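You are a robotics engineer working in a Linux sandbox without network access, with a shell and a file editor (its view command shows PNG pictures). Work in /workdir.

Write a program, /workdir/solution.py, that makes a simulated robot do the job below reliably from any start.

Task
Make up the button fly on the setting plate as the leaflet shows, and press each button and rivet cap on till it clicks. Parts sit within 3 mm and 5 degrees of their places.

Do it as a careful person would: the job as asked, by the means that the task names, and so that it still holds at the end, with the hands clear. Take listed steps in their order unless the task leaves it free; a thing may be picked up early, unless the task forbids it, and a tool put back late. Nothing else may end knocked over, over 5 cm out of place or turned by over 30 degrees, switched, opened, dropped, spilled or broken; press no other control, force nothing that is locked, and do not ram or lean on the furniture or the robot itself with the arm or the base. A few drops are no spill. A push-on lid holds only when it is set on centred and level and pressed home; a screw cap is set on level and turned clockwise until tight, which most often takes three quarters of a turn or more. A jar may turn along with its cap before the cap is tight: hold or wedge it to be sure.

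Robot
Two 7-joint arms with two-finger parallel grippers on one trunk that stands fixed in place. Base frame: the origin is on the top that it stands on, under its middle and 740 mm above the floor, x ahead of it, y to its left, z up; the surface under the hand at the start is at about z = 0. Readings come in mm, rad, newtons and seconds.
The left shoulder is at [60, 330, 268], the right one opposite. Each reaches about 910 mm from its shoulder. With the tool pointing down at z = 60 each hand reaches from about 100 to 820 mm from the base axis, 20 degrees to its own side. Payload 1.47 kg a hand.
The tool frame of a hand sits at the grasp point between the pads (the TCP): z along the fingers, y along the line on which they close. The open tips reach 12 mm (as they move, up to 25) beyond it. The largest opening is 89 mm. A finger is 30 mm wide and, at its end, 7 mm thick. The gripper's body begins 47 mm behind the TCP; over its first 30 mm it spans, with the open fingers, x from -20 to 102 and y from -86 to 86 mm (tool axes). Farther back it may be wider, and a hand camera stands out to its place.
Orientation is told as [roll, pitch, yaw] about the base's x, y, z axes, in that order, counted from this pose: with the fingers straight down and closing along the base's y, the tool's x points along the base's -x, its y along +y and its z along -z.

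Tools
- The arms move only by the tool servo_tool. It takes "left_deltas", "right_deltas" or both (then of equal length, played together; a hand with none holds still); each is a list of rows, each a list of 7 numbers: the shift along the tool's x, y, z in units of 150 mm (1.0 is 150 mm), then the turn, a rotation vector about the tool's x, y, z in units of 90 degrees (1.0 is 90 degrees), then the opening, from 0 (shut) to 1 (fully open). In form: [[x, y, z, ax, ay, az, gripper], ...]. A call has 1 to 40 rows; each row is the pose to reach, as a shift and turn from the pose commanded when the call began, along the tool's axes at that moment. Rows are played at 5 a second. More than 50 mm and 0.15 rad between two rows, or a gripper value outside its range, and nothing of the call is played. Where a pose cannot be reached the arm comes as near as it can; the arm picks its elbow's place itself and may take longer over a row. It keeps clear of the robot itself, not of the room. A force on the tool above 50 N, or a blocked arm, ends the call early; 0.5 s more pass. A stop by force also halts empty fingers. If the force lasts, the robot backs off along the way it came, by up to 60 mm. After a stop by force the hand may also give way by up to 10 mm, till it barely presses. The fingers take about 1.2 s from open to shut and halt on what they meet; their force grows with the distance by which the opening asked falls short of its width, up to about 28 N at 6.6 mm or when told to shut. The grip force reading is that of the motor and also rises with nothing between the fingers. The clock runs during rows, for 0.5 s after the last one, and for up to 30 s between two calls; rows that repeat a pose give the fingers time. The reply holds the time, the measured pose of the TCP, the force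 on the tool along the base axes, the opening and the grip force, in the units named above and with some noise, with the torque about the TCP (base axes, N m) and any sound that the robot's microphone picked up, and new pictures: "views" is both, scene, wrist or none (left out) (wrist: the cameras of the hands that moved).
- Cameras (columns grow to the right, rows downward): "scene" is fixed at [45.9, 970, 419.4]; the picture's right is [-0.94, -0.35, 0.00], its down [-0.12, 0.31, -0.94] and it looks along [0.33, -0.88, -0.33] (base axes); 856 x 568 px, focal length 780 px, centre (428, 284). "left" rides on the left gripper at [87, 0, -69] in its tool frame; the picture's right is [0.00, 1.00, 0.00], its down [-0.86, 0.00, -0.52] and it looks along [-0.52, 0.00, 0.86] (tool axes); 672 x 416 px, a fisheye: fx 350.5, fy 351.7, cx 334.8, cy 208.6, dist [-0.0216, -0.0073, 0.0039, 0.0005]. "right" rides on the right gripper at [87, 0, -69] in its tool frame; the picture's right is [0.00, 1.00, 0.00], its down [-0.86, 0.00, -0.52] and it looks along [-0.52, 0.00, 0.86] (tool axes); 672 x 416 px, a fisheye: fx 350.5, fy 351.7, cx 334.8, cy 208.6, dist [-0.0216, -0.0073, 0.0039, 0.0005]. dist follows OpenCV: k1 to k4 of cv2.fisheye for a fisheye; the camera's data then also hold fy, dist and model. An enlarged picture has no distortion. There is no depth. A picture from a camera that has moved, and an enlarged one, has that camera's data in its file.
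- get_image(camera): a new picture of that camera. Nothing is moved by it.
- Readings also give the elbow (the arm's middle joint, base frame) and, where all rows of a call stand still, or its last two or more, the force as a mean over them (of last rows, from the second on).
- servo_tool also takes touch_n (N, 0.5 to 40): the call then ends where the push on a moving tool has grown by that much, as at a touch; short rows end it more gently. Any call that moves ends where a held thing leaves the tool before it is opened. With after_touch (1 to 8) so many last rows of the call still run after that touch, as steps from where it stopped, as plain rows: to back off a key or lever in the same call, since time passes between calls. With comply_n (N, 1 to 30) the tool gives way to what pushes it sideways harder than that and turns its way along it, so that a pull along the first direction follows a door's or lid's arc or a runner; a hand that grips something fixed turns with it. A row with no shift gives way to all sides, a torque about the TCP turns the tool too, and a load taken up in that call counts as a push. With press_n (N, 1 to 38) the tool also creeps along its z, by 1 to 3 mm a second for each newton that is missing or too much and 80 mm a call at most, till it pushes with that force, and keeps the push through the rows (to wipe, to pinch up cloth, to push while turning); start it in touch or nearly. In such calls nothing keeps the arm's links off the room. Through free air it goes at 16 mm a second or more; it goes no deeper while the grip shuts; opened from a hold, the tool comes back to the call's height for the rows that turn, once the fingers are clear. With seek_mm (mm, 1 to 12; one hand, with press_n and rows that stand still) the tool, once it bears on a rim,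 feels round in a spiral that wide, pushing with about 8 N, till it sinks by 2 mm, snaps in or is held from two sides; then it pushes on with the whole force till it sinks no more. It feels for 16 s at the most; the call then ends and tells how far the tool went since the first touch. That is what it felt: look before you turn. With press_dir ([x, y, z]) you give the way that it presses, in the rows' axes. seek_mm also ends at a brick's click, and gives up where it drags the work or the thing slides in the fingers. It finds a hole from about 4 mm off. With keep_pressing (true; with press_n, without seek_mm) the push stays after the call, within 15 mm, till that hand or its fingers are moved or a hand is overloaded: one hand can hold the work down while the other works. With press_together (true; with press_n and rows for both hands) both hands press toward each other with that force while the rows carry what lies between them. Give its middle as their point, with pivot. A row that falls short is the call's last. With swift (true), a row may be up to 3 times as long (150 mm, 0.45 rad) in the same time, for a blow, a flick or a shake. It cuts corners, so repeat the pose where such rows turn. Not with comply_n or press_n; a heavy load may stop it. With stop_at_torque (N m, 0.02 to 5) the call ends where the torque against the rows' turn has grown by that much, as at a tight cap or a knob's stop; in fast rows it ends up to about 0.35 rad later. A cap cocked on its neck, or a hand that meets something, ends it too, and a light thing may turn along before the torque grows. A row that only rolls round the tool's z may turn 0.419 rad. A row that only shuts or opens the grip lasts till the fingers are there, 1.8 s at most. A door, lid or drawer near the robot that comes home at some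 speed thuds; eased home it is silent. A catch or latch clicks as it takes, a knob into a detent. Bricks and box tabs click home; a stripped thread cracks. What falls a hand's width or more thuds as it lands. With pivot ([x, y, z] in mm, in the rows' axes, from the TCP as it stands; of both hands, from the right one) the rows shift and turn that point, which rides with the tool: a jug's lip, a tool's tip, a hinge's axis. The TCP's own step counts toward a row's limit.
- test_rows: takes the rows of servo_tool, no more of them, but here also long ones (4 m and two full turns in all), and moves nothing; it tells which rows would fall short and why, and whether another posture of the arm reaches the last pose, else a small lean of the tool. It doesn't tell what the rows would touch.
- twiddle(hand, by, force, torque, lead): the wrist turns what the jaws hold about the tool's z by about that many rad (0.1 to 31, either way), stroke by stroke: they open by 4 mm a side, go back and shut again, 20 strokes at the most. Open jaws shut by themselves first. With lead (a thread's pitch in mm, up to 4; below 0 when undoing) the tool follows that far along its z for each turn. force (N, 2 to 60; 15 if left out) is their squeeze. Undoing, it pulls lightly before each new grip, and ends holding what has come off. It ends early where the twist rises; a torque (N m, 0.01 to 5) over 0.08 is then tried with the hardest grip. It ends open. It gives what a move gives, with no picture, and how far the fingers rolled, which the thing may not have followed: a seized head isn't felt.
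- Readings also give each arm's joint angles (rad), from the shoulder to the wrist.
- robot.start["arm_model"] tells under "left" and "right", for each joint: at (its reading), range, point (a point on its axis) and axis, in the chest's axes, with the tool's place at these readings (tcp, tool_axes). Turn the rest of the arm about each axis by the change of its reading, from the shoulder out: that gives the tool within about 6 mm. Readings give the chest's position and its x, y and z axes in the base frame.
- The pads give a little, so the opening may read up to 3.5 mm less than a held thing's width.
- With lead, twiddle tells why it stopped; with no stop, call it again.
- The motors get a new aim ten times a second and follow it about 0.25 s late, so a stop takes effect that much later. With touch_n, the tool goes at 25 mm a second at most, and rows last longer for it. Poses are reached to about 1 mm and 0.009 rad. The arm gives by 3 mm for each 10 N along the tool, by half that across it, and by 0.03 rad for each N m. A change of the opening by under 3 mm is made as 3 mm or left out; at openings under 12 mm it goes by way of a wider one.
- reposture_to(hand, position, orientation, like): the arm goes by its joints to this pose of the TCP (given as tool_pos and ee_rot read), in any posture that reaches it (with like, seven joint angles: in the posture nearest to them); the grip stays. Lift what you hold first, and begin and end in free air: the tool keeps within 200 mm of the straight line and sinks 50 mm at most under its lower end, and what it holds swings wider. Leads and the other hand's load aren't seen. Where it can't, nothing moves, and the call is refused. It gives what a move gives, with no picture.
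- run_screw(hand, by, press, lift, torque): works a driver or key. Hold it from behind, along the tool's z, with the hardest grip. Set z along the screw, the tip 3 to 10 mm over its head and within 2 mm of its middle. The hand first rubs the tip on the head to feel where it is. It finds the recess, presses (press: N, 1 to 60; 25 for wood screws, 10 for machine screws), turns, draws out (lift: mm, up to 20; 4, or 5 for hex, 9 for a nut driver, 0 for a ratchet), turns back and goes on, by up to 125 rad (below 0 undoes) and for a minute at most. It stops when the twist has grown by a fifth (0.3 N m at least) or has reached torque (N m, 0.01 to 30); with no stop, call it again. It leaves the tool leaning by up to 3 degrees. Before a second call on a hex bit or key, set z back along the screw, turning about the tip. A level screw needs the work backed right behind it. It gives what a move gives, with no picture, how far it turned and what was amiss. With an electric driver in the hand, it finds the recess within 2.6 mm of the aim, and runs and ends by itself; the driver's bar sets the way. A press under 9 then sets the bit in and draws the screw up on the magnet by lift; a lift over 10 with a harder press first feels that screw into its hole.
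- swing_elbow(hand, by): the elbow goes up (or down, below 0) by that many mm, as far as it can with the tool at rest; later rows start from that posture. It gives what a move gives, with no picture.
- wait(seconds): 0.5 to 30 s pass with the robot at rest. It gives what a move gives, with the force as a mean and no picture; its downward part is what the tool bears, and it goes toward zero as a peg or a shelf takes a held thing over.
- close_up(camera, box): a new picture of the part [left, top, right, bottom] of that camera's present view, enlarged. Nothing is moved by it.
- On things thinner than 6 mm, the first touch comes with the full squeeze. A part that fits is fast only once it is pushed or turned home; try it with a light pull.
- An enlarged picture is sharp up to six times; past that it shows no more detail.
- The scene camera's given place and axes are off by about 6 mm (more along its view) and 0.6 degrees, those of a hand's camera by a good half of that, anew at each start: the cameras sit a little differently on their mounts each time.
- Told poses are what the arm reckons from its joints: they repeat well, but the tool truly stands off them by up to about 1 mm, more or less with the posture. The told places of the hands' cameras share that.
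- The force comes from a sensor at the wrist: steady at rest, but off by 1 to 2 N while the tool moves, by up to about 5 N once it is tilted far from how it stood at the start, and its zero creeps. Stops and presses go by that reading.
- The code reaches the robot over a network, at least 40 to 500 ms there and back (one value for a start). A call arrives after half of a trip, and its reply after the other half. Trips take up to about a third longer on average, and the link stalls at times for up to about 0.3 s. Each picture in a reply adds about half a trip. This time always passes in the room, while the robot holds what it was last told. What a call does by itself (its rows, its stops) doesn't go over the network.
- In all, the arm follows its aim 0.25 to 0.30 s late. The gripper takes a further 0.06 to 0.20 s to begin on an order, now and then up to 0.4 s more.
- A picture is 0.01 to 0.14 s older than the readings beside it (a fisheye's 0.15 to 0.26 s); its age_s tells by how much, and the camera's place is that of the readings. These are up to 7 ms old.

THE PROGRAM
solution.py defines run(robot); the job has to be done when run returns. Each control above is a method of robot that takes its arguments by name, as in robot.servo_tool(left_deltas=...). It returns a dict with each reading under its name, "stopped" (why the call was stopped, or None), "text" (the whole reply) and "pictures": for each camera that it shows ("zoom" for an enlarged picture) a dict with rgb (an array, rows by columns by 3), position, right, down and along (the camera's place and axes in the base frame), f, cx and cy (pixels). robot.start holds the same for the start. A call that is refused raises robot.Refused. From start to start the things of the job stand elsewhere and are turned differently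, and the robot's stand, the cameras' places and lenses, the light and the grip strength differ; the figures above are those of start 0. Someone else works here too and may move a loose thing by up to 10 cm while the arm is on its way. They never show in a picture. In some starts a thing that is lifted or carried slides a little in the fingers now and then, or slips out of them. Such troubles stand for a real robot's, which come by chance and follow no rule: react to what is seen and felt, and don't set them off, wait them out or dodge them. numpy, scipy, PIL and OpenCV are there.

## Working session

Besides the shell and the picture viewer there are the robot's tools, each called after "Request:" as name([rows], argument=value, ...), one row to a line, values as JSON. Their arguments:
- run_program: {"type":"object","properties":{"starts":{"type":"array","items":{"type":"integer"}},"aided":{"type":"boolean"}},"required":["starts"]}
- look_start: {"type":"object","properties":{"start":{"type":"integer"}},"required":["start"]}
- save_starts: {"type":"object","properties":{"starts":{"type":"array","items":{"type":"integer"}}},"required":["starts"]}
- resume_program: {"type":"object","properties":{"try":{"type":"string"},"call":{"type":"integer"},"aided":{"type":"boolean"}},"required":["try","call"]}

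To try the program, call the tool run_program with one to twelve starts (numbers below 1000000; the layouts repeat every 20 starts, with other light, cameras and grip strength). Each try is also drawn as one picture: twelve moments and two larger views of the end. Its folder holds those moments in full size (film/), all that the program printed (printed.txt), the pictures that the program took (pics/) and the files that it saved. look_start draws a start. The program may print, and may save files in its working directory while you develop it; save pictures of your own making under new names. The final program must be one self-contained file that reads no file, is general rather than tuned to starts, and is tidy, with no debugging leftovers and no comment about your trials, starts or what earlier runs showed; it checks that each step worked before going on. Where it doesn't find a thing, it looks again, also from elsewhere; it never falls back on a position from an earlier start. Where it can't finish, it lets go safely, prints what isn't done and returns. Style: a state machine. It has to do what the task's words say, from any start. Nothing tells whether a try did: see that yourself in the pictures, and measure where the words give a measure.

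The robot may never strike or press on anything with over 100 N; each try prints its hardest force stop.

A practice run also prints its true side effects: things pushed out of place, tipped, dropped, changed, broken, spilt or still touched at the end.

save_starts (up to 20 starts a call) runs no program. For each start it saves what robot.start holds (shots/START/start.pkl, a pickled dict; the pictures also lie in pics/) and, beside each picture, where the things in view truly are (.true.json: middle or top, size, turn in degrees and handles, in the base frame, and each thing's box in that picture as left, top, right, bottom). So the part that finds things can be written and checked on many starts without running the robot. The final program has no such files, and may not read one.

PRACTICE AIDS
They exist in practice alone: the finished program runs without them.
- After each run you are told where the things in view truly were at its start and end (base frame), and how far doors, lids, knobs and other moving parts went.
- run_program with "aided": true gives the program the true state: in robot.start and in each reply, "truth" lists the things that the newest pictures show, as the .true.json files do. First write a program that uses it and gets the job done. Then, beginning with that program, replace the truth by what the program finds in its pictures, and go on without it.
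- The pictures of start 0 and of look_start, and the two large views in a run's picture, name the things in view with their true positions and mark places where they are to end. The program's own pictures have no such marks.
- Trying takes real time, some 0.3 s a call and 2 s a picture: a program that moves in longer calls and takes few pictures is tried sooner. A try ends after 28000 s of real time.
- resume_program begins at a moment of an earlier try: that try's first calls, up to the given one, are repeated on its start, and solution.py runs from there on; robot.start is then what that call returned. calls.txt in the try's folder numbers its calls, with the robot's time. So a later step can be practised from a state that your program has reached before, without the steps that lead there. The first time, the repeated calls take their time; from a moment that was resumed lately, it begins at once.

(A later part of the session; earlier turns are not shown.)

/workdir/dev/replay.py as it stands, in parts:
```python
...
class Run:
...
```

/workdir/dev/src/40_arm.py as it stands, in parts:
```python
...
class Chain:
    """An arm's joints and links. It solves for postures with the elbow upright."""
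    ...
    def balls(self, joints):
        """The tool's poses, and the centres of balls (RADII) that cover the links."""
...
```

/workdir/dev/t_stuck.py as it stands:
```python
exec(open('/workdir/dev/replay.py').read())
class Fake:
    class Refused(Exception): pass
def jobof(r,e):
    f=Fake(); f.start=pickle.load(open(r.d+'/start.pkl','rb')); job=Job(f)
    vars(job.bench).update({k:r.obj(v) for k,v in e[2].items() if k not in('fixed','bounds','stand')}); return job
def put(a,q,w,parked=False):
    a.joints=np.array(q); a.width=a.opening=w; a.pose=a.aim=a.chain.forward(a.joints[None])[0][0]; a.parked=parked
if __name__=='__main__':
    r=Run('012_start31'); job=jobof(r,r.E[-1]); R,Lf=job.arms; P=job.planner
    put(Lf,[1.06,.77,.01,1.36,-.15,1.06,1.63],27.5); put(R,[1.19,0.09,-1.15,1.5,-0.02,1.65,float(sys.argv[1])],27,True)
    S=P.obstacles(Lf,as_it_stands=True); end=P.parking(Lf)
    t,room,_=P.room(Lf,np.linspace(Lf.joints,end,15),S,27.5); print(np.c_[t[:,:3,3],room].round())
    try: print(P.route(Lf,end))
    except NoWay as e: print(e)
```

Request:
run_program(starts=[45,48,60,32,37,54,47,53,50,42,46,49], aided=true)

```text
start 45: the program ran to its end; ended at 744 s after 449 calls; force stops 0; side effects: none; picture: runs/014_start45/film.png
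truly, at the start (base frame, mm): button tack middle [195.0, -55.0, 15.0], turned -90.0 degrees; button tack middle [207.0, -90.0, 15.0], turned -90.0 degrees; button tack middle [363.0, -189.0, 15.0], turned 151.0 degrees; button tack middle [143.0, -134.0, 6.0], turned -34.0 degrees; rivet post middle [305.0, -105.0, 16.0], turned 171.0 degrees; rivet post middle [361.0, -68.0, 16.0], turned 51.0 degrees; denim fly piece middle [350.0, 323.0, 25.0], turned -90.0 degrees; leather patch middle [410.0, -90.0, 23.0], turned 0.0 degrees; jeans button middle [260.0, -50.0, 14.0], turned -90.0 degrees; jeans button middle [246.0, -243.0, 5.0], turned -111.0 degrees; jeans button middle [331.0, -144.0, 14.0], turned 144.0 degrees; jeans button middle [400.0, -135.0, 14.0], turned -108.0 degrees; jeans button middle [322.0, -221.0, 14.0], turned 149.0 degrees; rivet cap middle [411.0, -221.0, 13.0], turned -85.0 degrees; rivet cap middle [422.0, -172.0, 13.0], turned -128.0 degrees; button fly leaflet middle [580.0, 70.0, 133.0], turned -89.0 degrees
truly, at the end (base frame, mm): button tack middle [315.0, 104.0, 25.0], turned -39.0 degrees; button tack middle [315.0, 142.0, 25.0], turned -80.0 degrees; button tack middle [315.0, 180.0, 25.0], turned 111.0 degrees; button tack middle [315.0, 29.0, 25.0], turned 97.0 degrees; button tack middle [315.0, 66.0, 25.0], turned 23.0 degrees; rivet post middle [270.0, 180.0, 26.0], turned 150.0 degrees; rivet post middle [228.0, 180.0, 26.0], turned 59.0 degrees; denim fly piece middle [269.0, 103.0, 23.0], turned -91.0 degrees; leather patch middle [249.0, 181.0, 26.0], turned 90.0 degrees; jeans button middle [315.0, 142.0, 30.0], turned -120.0 degrees; jeans button middle [315.0, 29.0, 30.0], turned -161.0 degrees; jeans button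 middle [315.0, 104.0, 30.0], turned 154.0 degrees; jeans button middle [315.0, 180.0, 30.0], turned -18.0 degrees; jeans button middle [315.0, 66.0, 30.0], turned 139.0 degrees; rivet cap middle [228.0, 180.0, 32.0], turned -2.0 degrees; rivet cap middle [270.0, 180.0, 32.0], turned -127.0 degrees
The button fly is made up.
clock 744 real 1280 views 103

start 48: the program ran to its end; ended at 751 s after 427 calls; force stops 0; side effects: none; picture: runs/014_start48/film.png
truly, at the start (base frame, mm): button tack middle [195.0, -105.0, 15.0], turned -90.0 degrees; button tack middle [207.0, -140.0, 15.0], turned -90.0 degrees; button tack middle [364.0, -202.0, 15.0], turned -90.0 degrees; button tack middle [218.0, -316.0, 6.0], turned -98.0 degrees; rivet post middle [421.0, -65.0, 16.0], turned 108.0 degrees; rivet post middle [454.0, -149.0, 16.0], turned 25.0 degrees; denim fly piece middle [349.0, 273.0, 25.0], turned -90.0 degrees; leather patch middle [410.0, -140.0, 23.0], turned 0.0 degrees; jeans button middle [260.0, -100.0, 14.0], turned -90.0 degrees; jeans button middle [301.0, -139.0, 14.0], turned -131.0 degrees; jeans button middle [149.0, -132.0, 5.0], turned -53.0 degrees; jeans button middle [439.0, -224.0, 14.0], turned -111.0 degrees; jeans button middle [300.0, -84.0, 14.0], turned 36.0 degrees; rivet cap middle [166.0, -72.0, 13.0], turned -82.0 degrees; rivet cap middle [357.0, -292.0, 4.0], turned 112.0 degrees; button fly leaflet middle [587.0, 84.0, 133.0], turned -91.0 degrees
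truly, at the end (base frame, mm): button tack middle [315.0, 93.0, 25.0], turned -39.0 degrees; button tack middle [315.0, 55.0, 25.0], turned -40.0 degrees; button tack middle [315.0, 17.0, 25.0], turned -8.0 degrees; button tack middle [315.0, -21.0, 25.0], turned -27.0 degrees; rivet post middle [269.0, 131.0, 26.0], turned 58.0 degrees; rivet post middle [227.0, 130.0, 26.0], turned -56.0 degrees; denim fly piece middle [270.0, 54.0, 23.0], turned -90.0 degrees; leather patch middle [249.0, 131.0, 26.0], turned 92.0 degrees; jeans button middle [315.0, 131.0, 30.0], turned -98.0 degrees; jeans button middle [315.0, 55.0, 30.0], turned -91.0 degrees; jeans button middle [315.0, 17.0, 30.0], turned -14.0 degrees; jeans button middle [315.0, -21.0, 30.0], turned -151.0 degrees; jeans button middle [315.0, 93.0, 30.0], turned 67.0 degrees; rivet cap middle [269.0, 131.0, 32.0], turned -128.0 degrees; rivet cap middle [227.0, 130.0, 32.0], turned 169.0 degrees
The button fly is made up.
clock 751 real 1368 views 95

start 60: the program ran to its end; ended at 972 s after 526 calls; force stops 0; side effects: none; picture: runs/014_start60/film.png
truly, at the start (base frame, mm): button tack middle [195.0, -5.0, 15.0], turned -90.0 degrees; button tack middle [207.0, -40.0, 15.0], turned -90.0 degrees; button tack middle [175.0, 51.0, 15.0], turned 143.0 degrees; button tack middle [160.0, -254.0, 6.0], turned -168.0 degrees; button tack middle [119.0, -88.0, 6.0], turned -116.0 degrees; rivet post middle [442.0, 215.0, 16.0], turned -3.0 degrees; rivet post middle [410.0, 66.0, 16.0], turned 9.0 degrees; denim fly piece middle [349.0, 373.0, 25.0], turned -90.0 degrees; leather patch middle [410.0, -40.0, 23.0], turned 0.0 degrees; jeans button middle [260.0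, 0.0, 14.0], turned -90.0 degrees; jeans button middle [296.0, -165.0, 14.0], turned -21.0 degrees; jeans button middle [286.0, -44.0, 14.0], turned -25.0 degrees; jeans button middle [368.0, -146.0, 14.0], turned -168.0 degrees; jeans button middle [334.0, -89.0, 14.0], turned -128.0 degrees; rivet cap middle [172.0, 108.0, 13.0], turned 134.0 degrees; rivet cap middle [174.0, -35.0, 13.0], turned 4.0 degrees
truly, at the end (base frame, mm): button tack middle [315.0, 192.0, 25.0], turned -50.0 degrees; button tack middle [315.0, 230.0, 25.0], turned -50.0 degrees; button tack middle [315.0, 154.0, 25.0], turned 172.0 degrees; button tack middle [315.0, 78.0, 25.0], turned -174.0 degrees; button tack middle [315.0, 116.0, 25.0], turned -105.0 degrees; rivet post middle [228.0, 230.0, 26.0], turned 36.0 degrees; denim fly piece middle [270.0, 153.0, 23.0], turned -90.0 degrees; leather patch middle [249.0, 231.0, 26.0], turned -90.0 degrees; jeans button middle [315.0, 230.0, 30.0], turned -50.0 degrees; jeans button middle [315.0, 78.0, 30.0], turned -22.0 degrees; jeans button middle [315.0, 154.0, 30.0], turned -56.0 degrees; jeans button middle [315.0, 116.0, 30.0], turned -148.0 degrees; jeans button middle [315.0, 192.0, 30.0], turned -158.0 degrees; rivet cap middle [269.0, 230.0, 32.0], turned 137.0 degrees; rivet cap middle [228.0, 230.0, 32.0], turned -47.0 degrees; small blue jeans middle [348.0, 684.0, 30.0], its own corners (two of the hem, then the upper outer ends) [[342.0, 695.0, 2.0], [265.0, 687.0, 6.0], [246.0, 630.0, 16.0], [343.0, 743.0, 61.0]], the middle of its top edge [352.0, 672.0, 37.0], 22% lying open
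pick: the left hand fell short
The button fly is made up.
clock 972 real 1555 views 145

start 32: the program ran to its end; ended at 849 s after 537 calls; force stops 1, the hardest at 170 N; side effects: none; picture: runs/014_start32/film.png
truly, at the start (base frame, mm): button tack middle [195.0, -5.0, 15.0], turned -90.0 degrees; button tack middle [207.0, -40.0, 15.0], turned -90.0 degrees; button tack middle [283.0, -33.0, 15.0], turned 57.0 degrees; button tack middle [137.0, -161.0, 6.0], turned 19.0 degrees; button tack middle [223.0, -261.0, 6.0], turned -157.0 degrees; rivet post middle [429.0, 36.0, 16.0], turned -24.0 degrees; rivet post middle [392.0, 200.0, 16.0], turned 62.0 degrees; denim fly piece middle [349.0, 373.0, 25.0], turned -90.0 degrees; leather patch middle [410.0, -40.0, 23.0], turned 0.0 degrees; jeans button middle [260.0, 0.0, 14.0], turned -90.0 degrees; jeans button middle [309.0, -164.0, 14.0], turned -12.0 degrees; jeans button middle [346.0, -149.0, 14.0], turned 121.0 degrees; jeans button middle [447.0, -156.0, 14.0], turned -37.0 degrees; jeans button middle [303.0, -119.0, 14.0], turned 50.0 degrees; rivet cap middle [437.0, -99.0, 13.0], turned -46.0 degrees; rivet cap middle [301.0, -75.0, 13.0], turned 117.0 degrees
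truly, at the end (base frame, mm): button tack middle [335.0, 206.0, 27.0], turned -66.0 degrees; button tack middle [326.0, 161.0, 27.0], turned -156.0 degrees; button tack middle [330.0, 237.0, 27.0], turned 98.0 degrees; button tack middle [328.0, 101.0, 27.0], turned -61.0 degrees; button tack middle [364.0, 133.0, 15.0], turned -63.0 degrees; rivet post middle [271.0, 239.0, 27.0], turned 78.0 degrees; denim fly piece middle [277.0, 163.0, 30.0], turned -86.0 degrees; leather patch middle [410.0, -39.0, 23.0], turned 0.0 degrees; jeans button middle [260.0, 0.0, 14.0], turned -90.0 degrees; jeans button middle [309.0, -164.0, 14.0], turned -12.0 degrees; jeans button middle [346.0, -149.0, 14.0], turned 121.0 degrees; jeans button middle [447.0, -156.0, 14.0], turned -37.0 degrees; jeans button middle [303.0, -119.0, 14.0], turned 50.0 degrees; rivet cap middle [437.0, -99.0, 13.0], turned -46.0 degrees; rivet cap middle [301.0, -75.0, 13.0], turned 117.0 degrees; button fly leaflet middle [588.0, 195.0, 133.0], turned -88.0 degrees
lower: stopped in row 17 (right hand): the force on the tool passed its limit at 170 N (the readings are from after the stop); the commanded pose is now the measured one
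lower: the leather patch stops 9.0 mm above its seat
lower: the leather patch stops 9.4 mm above its seat
lower: the leather patch stops 9.2 mm above its seat
lower: the leather patch stops 9.2 mm above its seat
lower: the leather patch stops 8.4 mm above its seat
Not fitted: 1 x leather patch, 5 x button, 2 x rivet cap
clock 849 real 1420 views 127

start 37: the program ran to its end; ended at 1003 s after 524 calls; force stops 0; side effects: none; picture: runs/014_start37/film.png
truly, at the start (base frame, mm): button tack middle [195.0, -5.0, 15.0], turned -90.0 degrees; button tack middle [207.0, -40.0, 15.0], turned -90.0 degrees; button tack middle [153.0, -16.0, 6.0], turned -62.0 degrees; button tack middle [150.0, -101.0, 6.0], turned 137.0 degrees; button tack middle [235.0, -120.0, 15.0], turned -70.0 degrees; rivet post middle [433.0, 61.0, 16.0], turned 167.0 degrees; rivet post middle [381.0, 69.0, 16.0], turned -55.0 degrees; denim fly piece middle [349.0, 373.0, 25.0], turned -90.0 degrees; leather patch middle [410.0, -40.0, 23.0], turned 0.0 degrees; jeans button middle [260.0, 0.0, 14.0], turned -90.0 degrees; jeans button middle [164.0, 169.0, 14.0], turned 105.0 degrees; jeans button middle [443.0, -101.0, 14.0], turned -111.0 degrees; jeans button middle [354.0, -194.0, 5.0], turned 58.0 degrees; jeans button middle [393.0, -139.0, 14.0], turned 150.0 degrees; rivet cap middle [149.0, 24.0, 4.0], turned -54.0 degrees; rivet cap middle [310.0, -105.0, 13.0], turned 31.0 degrees
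truly, at the end (base frame, mm): button tack middle [315.0, 154.0, 25.0], turned -60.0 degrees; button tack middle [315.0, 192.0, 25.0], turned -60.0 degrees; button tack middle [315.0, 78.0, 25.0], turned -12.0 degrees; button tack middle [315.0, 116.0, 25.0], turned -165.0 degrees; button tack middle [315.0, 230.0, 25.0], turned -58.0 degrees; rivet post middle [228.0, 230.0, 26.0], turned -24.0 degrees; denim fly piece middle [270.0, 154.0, 23.0], turned -90.0 degrees; leather patch middle [249.0, 231.0, 26.0], turned 91.0 degrees; jeans button middle [315.0, 154.0, 30.0], turned -120.0 degrees; jeans button middle [315.0, 230.0, 30.0], turned 156.0 degrees; jeans button middle [315.0, 192.0, 30.0], turned -111.0 degrees; jeans button middle [315.0, 78.0, 30.0], turned 32.0 degrees; jeans button middle [315.0, 116.0, 30.0], turned 150.0 degrees; rivet cap middle [228.0, 230.0, 32.0], turned -51.0 degrees; rivet cap middle [270.0, 231.0, 33.0], turned 89.0 degrees; small blue jeans middle [348.0, 684.0, 30.0], its own corners (two of the hem, then the upper outer ends) [[342.0, 695.0, 2.0], [265.0, 687.0, 6.0], [246.0, 630.0, 16.0], [343.0, 743.0, 61.0]], the middle of its top edge [352.0, 672.0, 37.0], 22% lying open
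search: stopped (right hand): the arm was blocked (forearm on something outside); the commanded pose is now the measured one
approach: the button is no longer where it was
The button fly is made up.
clock 1003 real 1575 views 146

start 54: the program ran to its end; ended at 695 s after 412 calls; force stops 0; side effects: none; picture: runs/014_start54/film.png
truly, at the start (base frame, mm): button tack middle [195.0, -55.0, 15.0], turned -90.0 degrees; button tack middle [207.0, -90.0, 15.0], turned -90.0 degrees; button tack middle [175.0, 100.0, 15.0], turned 146.0 degrees; button tack middle [211.0, -238.0, 6.0], turned 29.0 degrees; button tack middle [169.0, -181.0, 15.0], turned 115.0 degrees; rivet post middle [389.0, -2.0, 16.0], turned 25.0 degrees; rivet post middle [410.0, 84.0, 16.0], turned -16.0 degrees; denim fly piece middle [350.0, 323.0, 25.0], turned -90.0 degrees; leather patch middle [410.0, -90.0, 23.0], turned 0.0 degrees; jeans button middle [260.0, -50.0, 14.0], turned -90.0 degrees; jeans button middle [383.0, -238.0, 6.0], turned -52.0 degrees; jeans button middle [153.0, -42.0, 7.0], turned 72.0 degrees; jeans button middle [267.0, -129.0, 14.0], turned -54.0 degrees; jeans button middle [246.0, -242.0, 5.0], turned -177.0 degrees; rivet cap middle [333.0, -224.0, 13.0], turned 147.0 degrees; rivet cap middle [352.0, -180.0, 13.0], turned 158.0 degrees
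truly, at the end (base frame, mm): button tack middle [316.0, 143.0, 25.0], turned -51.0 degrees; button tack middle [315.0, 105.0, 25.0], turned -79.0 degrees; button tack middle [315.0, 67.0, 25.0], turned -172.0 degrees; button tack middle [315.0, 28.0, 25.0], turned 61.0 degrees; button tack middle [316.0, 180.0, 25.0], turned 115.0 degrees; rivet post middle [229.0, 180.0, 26.0], turned -11.0 degrees; denim fly piece middle [271.0, 104.0, 23.0], turned -90.0 degrees; leather patch middle [250.0, 181.0, 26.0], turned -90.0 degrees; jeans button middle [316.0, 180.0, 30.0], turned -50.0 degrees; jeans button middle [315.0, 67.0, 30.0], turned 6.0 degrees; jeans button middle [315.0, 28.0, 30.0], turned -9.0 degrees; jeans button middle [316.0, 143.0, 30.0], turned -84.0 degrees; jeans button middle [315.0, 105.0, 30.0], turned 143.0 degrees; rivet cap middle [229.0, 180.0, 32.0], turned 140.0 degrees; rivet cap middle [271.0, 181.0, 32.0], turned -143.0 degrees; small blue jeans middle [349.0, 634.0, 30.0], its own corners (two of the hem, then the upper outer ends) [[342.0, 645.0, 2.0], [266.0, 637.0, 6.0], [246.0, 580.0, 16.0], [343.0, 693.0, 61.0]], the middle of its top edge [352.0, 621.0, 37.0], 22% lying open
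The button fly is made up.
clock 695 real 1242 views 95

start 47: the program ran to its end; ended at 861 s after 514 calls; force stops 0; side effects: none; picture: runs/014_start47/film.png
truly, at the start (base frame, mm): button tack middle [195.0, -5.0, 15.0], turned -90.0 degrees; button tack middle [207.0, -40.0, 15.0], turned -90.0 degrees; button tack middle [147.0, -5.0, 3.0], turned 22.0 degrees; button tack middle [109.0, -90.0, 6.0], turned 95.0 degrees; button tack middle [187.0, -194.0, 6.0], turned 134.0 degrees; rivet post middle [423.0, 193.0, 16.0], turned 45.0 degrees; rivet post middle [377.0, 61.0, 16.0], turned -154.0 degrees; denim fly piece middle [349.0, 373.0, 25.0], turned -90.0 degrees; leather patch middle [410.0, -40.0, 23.0], turned 0.0 degrees; jeans button middle [260.0, 0.0, 14.0], turned -90.0 degrees; jeans button middle [438.0, -96.0, 14.0], turned 119.0 degrees; jeans button middle [304.0, -86.0, 14.0], turned 7.0 degrees; jeans button middle [357.0, -179.0, 14.0], turned 96.0 degrees; jeans button middle [378.0, -87.0, 14.0], turned 110.0 degrees; rivet cap middle [385.0, -148.0, 13.0], turned -13.0 degrees; rivet cap middle [151.0, 63.0, 4.0], turned 27.0 degrees
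truly, at the end (base frame, mm): button tack middle [315.0, 192.0, 25.0], turned -53.0 degrees; button tack middle [315.0, 230.0, 25.0], turned -79.0 degrees; button tack middle [315.0, 78.0, 25.0], turned -161.0 degrees; button tack middle [316.0, 116.0, 25.0], turned 96.0 degrees; button tack middle [315.0, 154.0, 25.0], turned 173.0 degrees; rivet post middle [228.0, 230.0, 26.0], turned 55.0 degrees; rivet post middle [270.0, 230.0, 26.0], turned -155.0 degrees; denim fly piece middle [270.0, 152.0, 23.0], turned -90.0 degrees; leather patch middle [248.0, 229.0, 26.0], turned -90.0 degrees; jeans button middle [315.0, 154.0, 30.0], turned -120.0 degrees; jeans button middle [315.0, 230.0, 30.0], turned -161.0 degrees; jeans button middle [315.0, 78.0, 30.0], turned -3.0 degrees; jeans button middle [316.0, 116.0, 30.0], turned 117.0 degrees; jeans button middle [315.0, 192.0, 30.0], turned 90.0 degrees; rivet cap middle [270.0, 230.0, 32.0], turned 34.0 degrees; rivet cap middle [228.0, 230.0, 32.0], turned 17.0 degrees
lower: the tack stops 1.9 mm above its seat
The button fly is made up.
clock 861 real 1427 views 129

start 53: the program ran to its end; ended at 828 s after 428 calls; force stops 0; side effects: none; picture: runs/014_start53/film.png
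truly, at the start (base frame, mm): button tack middle [245.0, -5.0, 15.0], turned -90.0 degrees; button tack middle [257.0, -40.0, 15.0], turned -90.0 degrees; button tack middle [225.0, 174.0, 15.0], turned 65.0 degrees; button tack middle [142.0, -110.0, 6.0], turned 144.0 degrees; button tack middle [259.0, -194.0, 3.0], turned -68.0 degrees; rivet post middle [509.0, 146.0, 16.0], turned -57.0 degrees; rivet post middle [432.0, 176.0, 16.0], turned 33.0 degrees; denim fly piece middle [399.0, 373.0, 25.0], turned -90.0 degrees; leather patch middle [460.0, -40.0, 23.0], turned 0.0 degrees; jeans button middle [310.0, 0.0, 14.0], turned -90.0 degrees; jeans button middle [377.0, -179.0, 14.0], turned -130.0 degrees; jeans button middle [211.0, 14.0, 14.0], turned 70.0 degrees; jeans button middle [432.0, -78.0, 14.0], turned -174.0 degrees; jeans button middle [428.0, -162.0, 14.0], turned -90.0 degrees; rivet cap middle [214.0, 52.0, 13.0], turned -52.0 degrees; rivet cap middle [441.0, -125.0, 13.0], turned -127.0 degrees
truly, at the end (base frame, mm): rivet post middle [277.0, 230.0, 26.0], turned -17.0 degrees; denim fly piece middle [319.0, 153.0, 23.0], turned -90.0 degrees; leather patch middle [298.0, 231.0, 26.0], turned 90.0 degrees; jeans button middle [365.0, 231.0, 30.0], turned -52.0 degrees; jeans button middle [365.0, 116.0, 30.0], turned -100.0 degrees; jeans button middle [365.0, 193.0, 30.0], turned 60.0 degrees; jeans button middle [364.0, 79.0, 30.0], turned -163.0 degrees; jeans button middle [365.0, 155.0, 30.0], turned -59.0 degrees; rivet cap middle [319.0, 231.0, 32.0], turned -32.0 degrees; rivet cap middle [277.0, 230.0, 32.0], turned -97.0 degrees; small blue jeans middle [398.0, 684.0, 30.0], its own corners (two of the hem, then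 the upper outer ends) [[392.0, 695.0, 2.0], [315.0, 687.0, 6.0], [296.0, 630.0, 16.0], [393.0, 743.0, 61.0]], the middle of its top edge [402.0, 672.0, 37.0], 22% lying open
pick: the fingers met something beside the button
The button fly is made up.
clock 828 real 1380 views 103

start 50: the program ran to its end; ended at 706 s after 412 calls; force stops 0; side effects: none; picture: runs/014_start50/film.png
truly, at the start (base frame, mm): button tack middle [245.0, -55.0, 15.0], turned -90.0 degrees; button tack middle [257.0, -90.0, 15.0], turned -90.0 degrees; button tack middle [414.0, -132.0, 15.0], turned 133.0 degrees; button tack middle [216.0, -201.0, 15.0], turned 66.0 degrees; button tack middle [143.0, -133.0, 6.0], turned -10.0 degrees; rivet post middle [445.0, 36.0, 16.0], turned 74.0 degrees; rivet post middle [469.0, -5.0, 16.0], turned -26.0 degrees; denim fly piece middle [400.0, 323.0, 25.0], turned -90.0 degrees; leather patch middle [460.0, -90.0, 23.0], turned 0.0 degrees; jeans button middle [310.0, -50.0, 14.0], turned -90.0 degrees; jeans button middle [349.0, -39.0, 14.0], turned -175.0 degrees; jeans button middle [411.0, -245.0, 5.0], turned 174.0 degrees; jeans button middle [457.0, -142.0, 14.0], turned -68.0 degrees; jeans button middle [186.0, -106.0, 5.0], turned 75.0 degrees; rivet cap middle [425.0, -189.0, 13.0], turned 38.0 degrees; rivet cap middle [325.0, -220.0, 13.0], turned 148.0 degrees
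truly, at the end (base frame, mm): button tack middle [366.0, 143.0, 25.0], turned -80.0 degrees; button tack middle [365.0, 104.0, 25.0], turned -80.0 degrees; button tack middle [365.0, 28.0, 25.0], turned 78.0 degrees; button tack middle [365.0, 67.0, 25.0], turned 0.0 degrees; rivet post middle [278.0, 180.0, 26.0], turned -75.0 degrees; denim fly piece middle [320.0, 103.0, 23.0], turned -90.0 degrees; leather patch middle [300.0, 181.0, 26.0], turned 90.0 degrees; jeans button middle [365.0, 181.0, 30.0], turned -60.0 degrees; jeans button middle [366.0, 143.0, 30.0], turned -144.0 degrees; jeans button middle [365.0, 67.0, 30.0], turned -136.0 degrees; jeans button middle [365.0, 104.0, 30.0], turned -99.0 degrees; jeans button middle [365.0, 28.0, 30.0], turned -88.0 degrees; rivet cap middle [320.0, 180.0, 32.0], turned 114.0 degrees; rivet cap middle [278.0, 180.0, 32.0], turned -132.0 degrees; small blue jeans middle [399.0, 634.0, 30.0], its own corners (two of the hem, then the upper outer ends) [[392.0, 645.0, 2.0], [316.0, 637.0, 6.0], [296.0, 580.0, 16.0], [393.0, 693.0, 61.0]], the middle of its top edge [402.0, 621.0, 37.0], 22% lying open
The button fly is made up.
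clock 706 real 1201 views 89

start 42: the program ran to its end; ended at 1007 s after 569 calls; force stops 0; side effects: none; picture: runs/014_start42/film.png
truly, at the start (base frame, mm): button tack middle [195.0, -5.0, 15.0], turned -90.0 degrees; button tack middle [207.0, -40.0, 15.0], turned -90.0 degrees; button tack middle [326.0, -147.0, 15.0], turned 30.0 degrees; button tack middle [193.0, -190.0, 6.0], turned -36.0 degrees; button tack middle [225.0, -190.0, 6.0], turned -66.0 degrees; rivet post middle [391.0, 64.0, 16.0], turned 15.0 degrees; rivet post middle [326.0, 25.0, 16.0], turned -40.0 degrees; denim fly piece middle [349.0, 373.0, 25.0], turned -90.0 degrees; leather patch middle [410.0, -40.0, 23.0], turned 0.0 degrees; jeans button middle [260.0, 0.0, 14.0], turned -90.0 degrees; jeans button middle [171.0, 88.0, 14.0], turned -62.0 degrees; jeans button middle [324.0, -98.0, 14.0], turned 17.0 degrees; jeans button middle [451.0, -130.0, 14.0], turned 52.0 degrees; jeans button middle [138.0, -56.0, 5.0], turned 79.0 degrees; rivet cap middle [435.0, -183.0, 6.0], turned 180.0 degrees; rivet cap middle [361.0, -171.0, 13.0], turned 127.0 degrees
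truly, at the end (base frame, mm): button tack middle [315.0, 192.0, 25.0], turned -56.0 degrees; button tack middle [315.0, 154.0, 25.0], turned -58.0 degrees; button tack middle [315.0, 230.0, 25.0], turned 16.0 degrees; button tack middle [316.0, 78.0, 25.0], turned 11.0 degrees; button tack middle [315.0, 116.0, 25.0], turned -25.0 degrees; rivet post middle [271.0, 231.0, 26.0], turned 14.0 degrees; rivet post middle [229.0, 230.0, 26.0], turned -52.0 degrees; denim fly piece middle [271.0, 153.0, 23.0], turned -90.0 degrees; leather patch middle [249.0, 231.0, 26.0], turned -90.0 degrees; jeans button middle [315.0, 154.0, 30.0], turned -120.0 degrees; jeans button middle [315.0, 230.0, 30.0], turned 7.0 degrees; jeans button middle [315.0, 116.0, 30.0], turned 16.0 degrees; jeans button middle [315.0, 192.0, 30.0], turned 51.0 degrees; jeans button middle [391.0, 178.0, 18.0], turned 135.0 degrees; rivet cap middle [435.0, -183.0, 6.0], turned 180.0 degrees; rivet cap middle [361.0, -171.0, 13.0], turned 127.0 degrees
pick: the fingers met something beside the button
pick: the fingers met something beside the button
pick: the fingers met something beside the button
pick: the fingers met something beside the button
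pick: the fingers met something beside the button
pick: the fingers met something beside the button
pick: the fingers met something beside the button
pick: the fingers met something beside the button
pick: the fingers met something beside the button
pick: the fingers met something beside the button
pick: the fingers met something beside the button
pick: the fingers met something beside the button
Not fitted: 1 x button, 2 x rivet cap
clock 1007 real 1553 views 150

start 46: the program ran to its end; ended at 1010 s after 600 calls; force stops 0; side effects: none; picture: runs/014_start46/film.png
truly, at the start (base frame, mm): button tack middle [195.0, -5.0, 15.0], turned -90.0 degrees; button tack middle [207.0, -40.0, 15.0], turned -90.0 degrees; button tack middle [269.0, -174.0, 15.0], turned 10.0 degrees; button tack middle [69.0, -154.0, 6.0], turned 130.0 degrees; button tack middle [123.0, -160.0, 6.0], turned 92.0 degrees; rivet post middle [458.0, 195.0, 16.0], turned 109.0 degrees; rivet post middle [474.0, 13.0, 3.0], turned -103.0 degrees; denim fly piece middle [350.0, 373.0, 25.0], turned -90.0 degrees; leather patch middle [410.0, -40.0, 23.0], turned 0.0 degrees; jeans button middle [260.0, 0.0, 14.0], turned -90.0 degrees; jeans button middle [353.0, -68.0, 14.0], turned 52.0 degrees; jeans button middle [372.0, -111.0, 14.0], turned -98.0 degrees; jeans button middle [424.0, -129.0, 14.0], turned 79.0 degrees; jeans button middle [452.0, -87.0, 14.0], turned -135.0 degrees; rivet cap middle [152.0, -68.0, 4.0], turned -105.0 degrees; rivet cap middle [385.0, -184.0, 6.0], turned -180.0 degrees
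truly, at the end (base frame, mm): button tack middle [315.0, 192.0, 25.0], turned -21.0 degrees; button tack middle [315.0, 154.0, 25.0], turned 0.0 degrees; button tack middle [315.0, 79.0, 25.0], turned 168.0 degrees; button tack middle [315.0, 116.0, 25.0], turned 111.0 degrees; rivet post middle [270.0, 231.0, 26.0], turned 140.0 degrees; rivet post middle [228.0, 231.0, 26.0], turned -131.0 degrees; denim fly piece middle [269.0, 153.0, 23.0], turned -90.0 degrees; leather patch middle [249.0, 232.0, 26.0], turned 90.0 degrees; jeans button middle [315.0, 154.0, 30.0], turned -60.0 degrees; jeans button middle [315.0, 231.0, 30.0], turned 12.0 degrees; jeans button middle [315.0, 116.0, 30.0], turned -98.0 degrees; jeans button middle [315.0, 79.0, 30.0], turned 148.0 degrees; jeans button middle [315.0, 192.0, 30.0], turned -105.0 degrees; rivet cap middle [270.0, 231.0, 32.0], turned -137.0 degrees; rivet cap middle [228.0, 230.0, 33.0], turned -43.0 degrees; small blue jeans middle [349.0, 684.0, 30.0], its own corners (two of the hem, then the upper outer ends) [[342.0, 695.0, 2.0], [266.0, 687.0, 6.0], [246.0, 630.0, 16.0], [343.0, 743.0, 61.0]], the middle of its top edge [352.0, 671.0, 37.0], 22% lying open
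lower: the tack stops 3.4 mm above its seat
pick: stopped in row 7 (left hand): the held thing left the tool; the commanded pose is now the measured one
The button fly is made up.
clock 1010 real 1608 views 160

start 49: the program ran to its end; ended at 786 s after 423 calls; force stops 0; side effects: none; picture: runs/014_start49/film.png
truly, at the start (base frame, mm): button tack middle [245.0, -55.0, 15.0], turned -90.0 degrees; button tack middle [257.0, -90.0, 15.0], turned -90.0 degrees; button tack middle [469.0, -197.0, 15.0], turned -6.0 degrees; button tack middle [281.0, -265.0, 6.0], turned 58.0 degrees; button tack middle [174.0, -182.0, 6.0], turned -147.0 degrees; rivet post middle [521.0, 217.0, 7.0], turned -114.0 degrees; rivet post middle [472.0, 0.0, 16.0], turned 42.0 degrees; denim fly piece middle [399.0, 323.0, 25.0], turned -90.0 degrees; leather patch middle [460.0, -90.0, 23.0], turned 0.0 degrees; jeans button middle [310.0, -50.0, 14.0], turned -90.0 degrees; jeans button middle [370.0, -165.0, 14.0], turned -151.0 degrees; jeans button middle [376.0, -225.0, 14.0], turned -52.0 degrees; jeans button middle [199.0, -79.0, 7.0], turned 48.0 degrees; jeans button middle [302.0, -148.0, 14.0], turned -119.0 degrees; rivet cap middle [349.0, -26.0, 13.0], turned -168.0 degrees; rivet cap middle [479.0, -142.0, 13.0], turned 28.0 degrees
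truly, at the end (base frame, mm): button tack middle [365.0, 142.0, 25.0], turned -129.0 degrees; button tack middle [365.0, 105.0, 25.0], turned -118.0 degrees; button tack middle [365.0, 180.0, 25.0], turned 16.0 degrees; button tack middle [365.0, 28.0, 25.0], turned 34.0 degrees; button tack middle [365.0, 66.0, 25.0], turned -136.0 degrees; rivet post middle [278.0, 180.0, 26.0], turned -145.0 degrees; denim fly piece middle [319.0, 104.0, 23.0], turned -90.0 degrees; leather patch middle [299.0, 180.0, 26.0], turned 90.0 degrees; jeans button middle [365.0, 180.0, 30.0], turned -100.0 degrees; jeans button middle [365.0, 105.0, 30.0], turned -100.0 degrees; jeans button middle [365.0, 66.0, 30.0], turned -92.0 degrees; jeans button middle [365.0, 28.0, 30.0], turned -54.0 degrees; jeans button middle [365.0, 142.0, 30.0], turned -58.0 degrees; rivet cap middle [278.0, 180.0, 32.0], turned -130.0 degrees; rivet cap middle [319.0, 180.0, 33.0], turned 53.0 degrees; small blue jeans middle [399.0, 634.0, 30.0], its own corners (two of the hem, then the upper outer ends) [[392.0, 645.0, 2.0], [315.0, 637.0, 6.0], [296.0, 580.0, 16.0], [393.0, 693.0, 61.0]], the middle of its top edge [402.0, 622.0, 37.0], 22% lying open
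The button fly is made up.
clock 785 real 1321 views 94
```

```bash
cd /workdir/dev; cp -r src src_014; L=../runs/014_start32/log.txt; n=$(grep -n "passed its limit" $L | head -1 | cut -d: -f1); sed -n "$((n-24)),$((n+12))p" $L | cut -c1-215
```

```text
 388.7         #255 repost left [499.81 487.23 398.72] rot [0.014, 0.097, -0.626] F [-0.3, 0.1, -0.1] w 55.1  q [ 0.81  0.09 -1.17  1.5  -0.    1.65  2.15] dq 0.05
 390.9         #256 repost right [409.6  -38.6  119.82] rot [-0.004, 0.0, 0.0] F [-0.8, -0.7, -0.3] w 13.9  q [ 0.73  0.1  -0.04  2.25  0.    0.79 -2.45] dq 0.04
 392.9         #257 servo_ right [410.   -38.9  120.32] rot [-0.004, 0.0, 0.0] F [-0.8, -1.0, -0.4] w 81.2 
 392.9      identify_flat [leather patch [410.2  -38.95  24.  ] v87] -> leather patch[409.8  -39.5   23.99]/0 s=0.69 e=51 (0.2s)
 392.9      refit [leather patch[410.2  -38.95  24.  ]/0 v87] -> True (0.2s)
 392.9      _best_grip [[leather patch[409.8  -39.5   23.99]/0]] -> grip(right leather patch[409.8  -39.5   23.99]/0 direct=True w=68 cost=1.1 lean=0 inhand=[ 0.   -0.   14.93] z[ 0. -0. -1.]) (0.1s)
 392.9 PICK real 677
 392.9           aim [409.8  -39.5   38.92] [-0.0, 0.0, -0.002]
 398.9         #259 servo_ right [410.1  -39.4   38.92] rot [-0.004, 0.0, 0.0] F [-0.9, -0.6, -0.6] w 81.2 
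 400.8         #260 servo_ right [410.2  -39.4   39.12] rot [-0.004, 0.0, 0.0] F [-0.7, -0.7, -0.4] w 68.0 
 402.3         #261 servo_ right [409.6  -39.7   69.42] rot [-0.004, 0.0, 0.0] F [-0.8, -0.7, -1.1] w 68.0 
 402.3 CARRY real 690
 405.5         #262 repost right [249.6  230.5   68.62] rot [-0.002, 0.0, -1.574] F [-0.3, -0.3, -0.6] w 68.0  q [ 1.28  0.59 -0.04  1.7   0.03  0.85 -0.34] dq 0.04
 405.5 ALIGN real 696
 407.1         #263 servo_ right [249.   230.1   91.12] rot [-0.002, 0.0, -1.573] F [-0.4, -0.5, -1.0] w 68.0 
 407.1      held_in [v88 right leather patch [ 0.4  -0.   15.13] z[ 0. -0. -1.]] -> [ 0.03 -0.1  15.18] z[-0.019 -0.006 -1.   ] (0.6s)
 407.1 LOWER real 701
 407.1           aim [249.22 230.83  63.18] [-0.006, -0.019, -1.57]
 410.2         #265 servo_ right [249.   230.9   63.32] rot [-0.005, -0.019, -1.573] F [-0.7, -0.5, -0.5] w 68.0 
 410.2           aim [249.22 230.83  59.18] [-0.006, -0.019, -1.57]
 411.2         #266 servo_ right [249.3  230.8   58.62] rot [-0.005, -0.019, -1.573] F [-0.6, -0.7, -0.8] w 68.0 
 411.2           aim [249.22 230.83  55.18] [-0.006, -0.019, -1.57]
 412.2         #267 servo_ right [249.3  230.7   55.42] rot [-0.005, -0.019, -1.564] F [-0.5, -0.4, -0.8] w 68.0 
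 412.2           aim [249.22 230.83  40.68] [-0.006, -0.019, -1.57]
 416.5         #268 servo_ right [250.4  232.3   51.62] rot [0.005, -0.011, -1.571] F [-0.2, 0.9, 4.6] w 68.3 stopped in row 17 (right hand): the force on the tool passed its limit at 170 N (the readings are from af
 416.5   SETBACK lower stopped in row 17 (right hand): the force on the tool passed its limit at 170 N (the readings are from after the stop); the commanded pose is now the measured one
 416.5 RECOVER real 719
 417.6         #269 wait right [250.   231.8   52.12] rot [0.0, -0.014, -1.573] F [0.0, 0.2, 2.4] w 68.3 
 418.6         #270 wait left [500.71 487.13 398.42] rot [0.014, 0.099, -0.627] F [-0.3, 0.0, 0.3] w 55.1 
 420.0         #271 servo_ right [249.7  231.    67.72] rot [-0.005, -0.019, -1.573] F [-0.6, -0.7, -0.7] w 68.3 
 420.0 SET_DOWN real 732
 421.9         #272 repost right [410.5  -39.8   70.02] rot [-0.009, -0.019, -3.138] F [-0.6, -0.1, -0.6] w 68.3  q [0.67 0.21 0.02 2.28 0.03 0.66 0.66] dq 0.02
 421.9           aim [410.47 -39.14  35.17] [-0.006, -0.019, -3.138]
 425.4         #273 servo_ right [410.4  -39.1   39.72] rot [-0.009, -0.019, -3.135] F [-0.7, -0.8, -0.2] w 68.3 stopped in row 15 (right hand): the force on the tool changed by as much as was asked; the commanded p
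 426.6         #274 servo_ right [410.4  -39.1   39.62] rot [-0.009, -0.019, -3.135] F [-0.7, -0.8, -0.8] w 80.5 
 428.1         #275 servo_ right [410.7  -39.    66.12] rot [-0.009, -0.019, -3.135] F [-0.5, -0.5, -0.9] w 80.5 
 428.1 RETRY real 744
```

```bash
cd /workdir/dev; L=../runs/014_start37/log.txt; n=$(grep -n "was blocked" $L | head -1 | cut -d: -f1); head -$((n+6)) $L | grep -E "#[0-9]" | tail -8 | cut -c1-290
```

```text
 187.1         #106 wait left [492.61 -87.01 203.32] rot [0.002, 0.312, 0.79] F [-0.9, -0.5, 0.0] w 0.0 
 197.3         #114 repost left [473.51 451.09 211.92] rot [0.002, 0.314, 0.785] F [-0.9, 0.0, -0.1] w 0.0  q [-0.34  0.12 -0.02  1.92  0.13  1.39 -2.75] dq 0.02
 198.6         #115 wait left [473.41 451.19 211.92] rot [0.002, 0.314, 0.785] F [-0.9, -0.2, -0.1] w 0.0 
 206.0         #120 repost left [500.31 486.59 398.72] rot [0.098, -0.011, 0.913] F [0.0, -0.3, 0.1] w 0.0  q [ 0.78  0.08 -1.13  1.5  -0.02  1.65 -2.58] dq 0.09
 210.1         #121 repost right [ 511.2  -190.8   242.72] rot [0.002, -0.003, -2.36] F [0.1, 0.1, 0.1] w 0.0  q [ 0.78  0.   -0.48  2.   -0.    1.14 -0.48] dq 0.48
 213.1         #122 repost right [ 418.7  -251.4   302.02] rot [-0.113, 0.101, -1.911] F [0.6, 0.3, 0.8] w 0.0 stopped (right hand): the arm was blocked (forearm on something outside); the commanded pose is now the measur q [ 0.41 -0.35 -0.24  2.17  0.06  1.36 -1.06] dq 1.37
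 214.4         #123 wait right [ 418.7  -251.3   302.22] rot [-0.113, 0.101, -1.911] F [0.3, 0.1, 1.1] w 0.0 
 215.7         #124 wait left [500.31 486.59 398.72] rot [0.1, -0.011, 0.912] F [0.1, -0.4, 0.6] w 0.0 
```

```bash
cd /workdir/dev; cat > t_wall.py <<'E'
exec(open('/workdir/dev/t_stuck.py').read().split("if __name__")[0])
import re
r=Run('014_start37'); job=jobof(r,r.E[-1]); R,Lf=job.arms
q=np.array([0.41,-0.35,-0.24,2.17,0.06,1.36,-1.06]); b=R.chain.balls(q[None])[1][0]; print(np.c_[b,b[:,1]-Chain.RADII,b[:,0]-Chain.RADII].round()[3:11])
f=lambda s:np.array([float(x) for x in re.findall(r'-?\d+\.?\d*',s)])
D=[];W=[]
for d in sorted(glob.glob('/workdir/runs/01[0234]*')):
    for l in open(d+'/log.txt'):
        if ' repost ' in l and ' q [' in l and 'stopped' not in l:
            v=f(l.split(' q [')[1]); D.append(v)
            if ' right ' in l:
                b=R.chain.balls(v[None,:7])[1][0]; W.append(((b[:,1]-Chain.RADII).min(),(b[:,0]-Chain.RADII).min(),d[-11:],v))
D=np.array(D)
for lo,hi in ((-2,-.3),(-.3,-.15),(-.15,-.05),(-.05,.05),(.05,.15),(.15,.3),(.3,2)):
    m=(D[:,1]>=lo)&(D[:,1]<hi); print(lo,hi,m.sum(),np.quantile(D[m,7],[.5,.9,.99,1]))
for w in sorted(W,key=lambda w:w[0])[:5]+sorted(W,key=lambda w:w[1])[:3]: print('%.0f %.0f'%w[:2],*w[2:])
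E
python t_wall.py; grep -h -A1 "aim" ../runs/01[24]*/log.txt | grep -E "w 6[78]\.[0-9] stopped" | awk '{for(i=1;i<=NF;i++) if($i=="row") print $(i+1)}' | sort | uniq -c | tr '\n' ' '
```

```text
[[   4. -354.  437. -406.  -48.]
 [  17. -362.  561. -416.  -37.]
 [  32. -441.  554. -495.  -22.]
 [ 137. -410.  607. -458.   89.]
 [ 191. -333.  594. -383.  141.]
 [ 252. -340.  576. -386.  206.]
 [ 316. -372.  554. -410.  278.]
 [ 372. -356.  540. -400.  328.]]
-2 -0.3 802 [0.02 0.04 0.08 0.09]
-0.3 -0.15 589 [0.02 0.05 0.08 0.1 ]
-0.15 -0.05 398 [0.03 0.09 0.17 0.2 ]
-0.05 0.05 533 [0.08 0.33 0.45 0.52]
0.05 0.15 777 [0.06 0.11 0.19 0.28]
0.15 0.3 474 [0.03 0.06 0.09 0.12]
0.3 2 1667 [0.02 0.06 0.07 0.1 ]
-482 -55 010_start29 [-0.15 -0.34 -0.02  2.45  0.03  0.97 -0.45  0.02]
-482 -117 010_start28 [ 0.14 -0.61 -0.02  2.85  0.22  1.18  0.54  0.02]
-481 -62 014_start60 [ 0.94 -0.38 -0.02  1.99 -0.2   1.38  0.95  0.02]
-481 -63 014_start48 [ 0.98 -0.39  0.    2.33 -0.15  1.27  2.09  0.01]
-480 6 010_start28 [-0.02  0.04 -0.1   2.06  0.08  1.02 -1.2   0.1 ]
-446 -283 012_start36 [-0.27 -1.38  0.    2.83  0.08  1.74  1.05  0.02]
-458 -278 012_start36 [-0.33 -1.33 -0.03  2.85  0.14  1.73 -2.15  0.06]
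-464 -277 012_start36 [ 0.   -1.44  0.    2.79  0.    1.87  0.    0.  ]
      1 11       1 13       5 15       9 16       9 17       4 18       2 19       1 6       8 7      10 8       6 9 
```

```bash
cd /workdir/dev; L=../runs/014_start42/log.txt; n=$(grep -n "met something" $L | head -1 | cut -d: -f1); sed -n "$((n-34)),$((n))p" $L | grep -v -E "refit|wait|real" | cut -c1-250; grep -B8 "met something" $L | grep -E "_best|aim|stopped" | sed 's/_best_grip.*-> //; s/stopped in.*//' | cut -c1-170 | tail -18
```

```text
 647.6           aim [149.43 -54.38  30.22] [0.0, -0.349, -3.013]
 655.1         #371 servo_ right [149.2  -54.6   30.52] rot [0.002, -0.349, -3.014] F [1.2, 0.7, -0.5] w 17.6 
 656.6         #372 servo_ right [149.3  -54.5   30.52] rot [0.002, -0.349, -3.014] F [1.2, 0.7, -0.3] w 9.2 
 658.9         #373 servo_ right [149.4  -54.9   80.42] rot [0.002, -0.349, -3.014] F [0.7, 0.4, -0.1] w 9.2 
 663.2         #374 repost right [404.1  -17.3   85.82] rot [-0.002, 1.173, 1.832] F [1.2, 0.8, -0.2] w 9.2  q [ 1.11  0.86 -0.02  1.47 -0.68  1.8   2.61] dq 0.02
 664.1         #375 repost right [404.2  -16.9   73.42] rot [-0.002, 1.173, 1.832] F [1.1, 0.7, 0.1] w 9.2  q [ 1.11  0.89 -0.03  1.46 -0.68  1.78  2.62] dq 0.03
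 664.1           aim [404.18 -17.29  28.68] [0.0, 1.169, 1.833]
 666.5         #376 servo_ right [404.   -17.3   43.32] rot [-0.002, 1.173, 1.834] F [1.7, 0.0, 0.6] w 9.2 stopped in row 9 (right hand): the force on the tool changed by as much as was asked; the commanded pose now l
 667.8         #377 servo_ right [403.7  -17.8   43.82] rot [-0.002, 1.176, 1.833] F [0.1, -1.0, 2.7] w 22.0 
 669.5         #378 servo_ right [404.1  -17.5   73.52] rot [-0.001, 1.173, 1.834] F [1.5, 0.9, -0.2] w 22.4 
 669.5      _best_grip [[button[410.46 -41.07  14.3 ]/0]] -> grip(right button[410.46 -41.07  14.3 ]/0 direct=True w=19 cost=5.3 lean=0 inhand=[ 0.   -0.   29.39] z[ 0.  0. -1.]) (0.2s)
 671.1         #379 repost right [390.4  -31.4   85.82] rot [0.028, 0.564, 1.576] F [0.8, 0.5, -0.2] w 22.4  q [ 0.89  0.46  0.    1.86 -0.33  1.31  2.64] dq 0.00
 672.7         #380 repost right [410.4  -41.4   75.02] rot [-0.005, 0.002, 1.133] F [1.0, 0.7, 0.0] w 22.4  q [ 0.71  0.19 -0.02  2.29 -0.    0.65  2.7 ] dq 0.02
 674.0         #381 servo_ right [410.4  -41.4   75.02] rot [0.0, -0.005, 1.133] F [1.1, 0.5, 0.0] w 26.4 
 674.0      identify [[410.46 -41.07  14.3 ] [v99] brass [0. 0. 1.]] -> button[410.66 -42.14  19.04]/134 s=0.85 e=56 (0.5s)
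 674.0      identify [[410.66 -42.14  19.04] [v99] brass] -> button[410.66 -42.14  19.05]/134 s=0.85 e=56 (0.5s)
 674.0      _best_grip [[button[410.66 -42.14  19.04]/134]] -> grip(right button[410.66 -42.14  19.04]/134 direct=False w=19.0 cost=42.8 lean=9 inhand=[-13.96  -0.    17.52] z[0.819 0.    0.574]) (0.8s)
 677.6         #383 repost right [411.3  -61.4   77.32] rot [0.002, -0.164, 1.585] F [1.0, 0.8, 0.0] w 26.4  q [0.56 0.12 0.05 2.42 0.26 0.53 1.95] dq 0.05
 678.7         #384 servo_ right [410.9  -61.5   77.52] rot [0.002, -0.163, 1.585] F [0.8, 0.6, 0.0] w 26.4 
 678.7      identify [[410.66 -42.14  19.04] [v99 v100] brass [ 0.01 -0.72 -0.7 ]] -> button[410.66 -41.86  19.06]/134 s=0.85 e=43 (1.1s)
 678.7      _best_grip [[button[410.66 -41.86  19.06]/134]] -> grip(right button[410.66 -41.86  19.06]/134 direct=False w=19.0 cost=42.3 lean=9 inhand=[-13.96  -0.    17.52] z[ 0.819 -0.     0.574]) (0.7s)
 678.7           aim [410.81 -54.61  37.83] [0.0, -0.159, 1.582]
 683.5         #386 servo_ right [410.6  -56.4   47.42] rot [0.002, -0.163, 1.585] F [0.8, 0.3, 0.0] w 26.4 stopped in row 12 (right hand): the force on the tool changed by as much as was asked; the commanded pose now 
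 683.5   SETBACK pick the fingers met something beside the button
 824.5      grip(right button[410.12 -42.57  19.09]/134 direct=False w=19.0 cost=53.8 lean=44 inhand=[-2.    0.   22.39] z[-1. -0.  0.]) (0.9s)
 824.5           aim [408.36 -52.78  40.24] [0.087, 0.765, -1.552]
 830.0         #470 servo_ right [407.7  -62.4   51.32] rot [0.091, 0.764, -1.549] F [0.9, 0.5, 0.4] w 26.4 
 861.0      grip(right button[409.66 -42.8   19.04]/134 direct=False w=9.5 cost=56.5 lean=26 inhand=[-0.21  0.   22.41] z[0.342 0.    0.94 ]) (0.9s)
 861.0           aim [409.59 -29.48  43.02] [0.0, 0.448, 1.576]
 866.3         #491 servo_ right [409.8  -25.8   50.92] rot [0.002, 0.452, 1.576] F [0.5, 0.7, 0.7] w 17.2 
 884.6      grip(right button[410.45 -42.67  19.11]/134 direct=False w=9.5 cost=56.6 lean=36 inhand=[-10.92  -0.    22.12] z[-0.966 -0.     0.259]) (0.8s)
 884.6           aim [402.62 -38.58  46.14] [0.36, 0.518, -1.698]
 890.3         #505 servo_ right [401.9  -39.3   48.22] rot [0.359, 0.513, -1.702] F [0.7, 0.6, 0.3] w 17.2 
 909.9      grip(right button[409.86 -42.66  19.13]/133 direct=False w=9.5 cost=56.2 lean=35 inhand=[-10.92  -0.    22.12] z[-0.966  0.     0.259]) (0.8s)
 909.9           aim [417.68 -38.44  46.15] [-0.361, 0.513, -1.442]
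 915.5         #519 servo_ right [418.5  -39.4   48.02] rot [-0.367, 0.51, -1.443] F [0.7, 0.0, 0.7] w 17.2 
 936.0      grip(right button[410.07 -42.54  19.18]/132 direct=False w=19.0 cost=55.4 lean=10 inhand=[-14.46   0.    15.88] z[ 0.643 -0.     0.766]) (0.8s)
 936.0           aim [406.37 -50.57  40.19] [-0.13, 0.127, 1.436]
 941.4         #533 servo_ right [406.1  -49.4   48.62] rot [-0.127, 0.124, 1.433] F [0.5, 0.7, 0.7] w 26.4 
 960.3      grip(right button[409.99 -42.37  19.19]/132 direct=False w=19.0 cost=59.1 lean=11 inhand=[-13.96  -0.    18.22] z[0.819 0.    0.574]) (0.8s)
 960.3           aim [406.01 -54.34  38.82] [-0.13, -0.132, 1.47]
 965.2         #547 servo_ right [404.8  -55.1   49.52] rot [-0.131, -0.131, 1.468] F [0.4, 0.8, 0.6] w 26.4 
```

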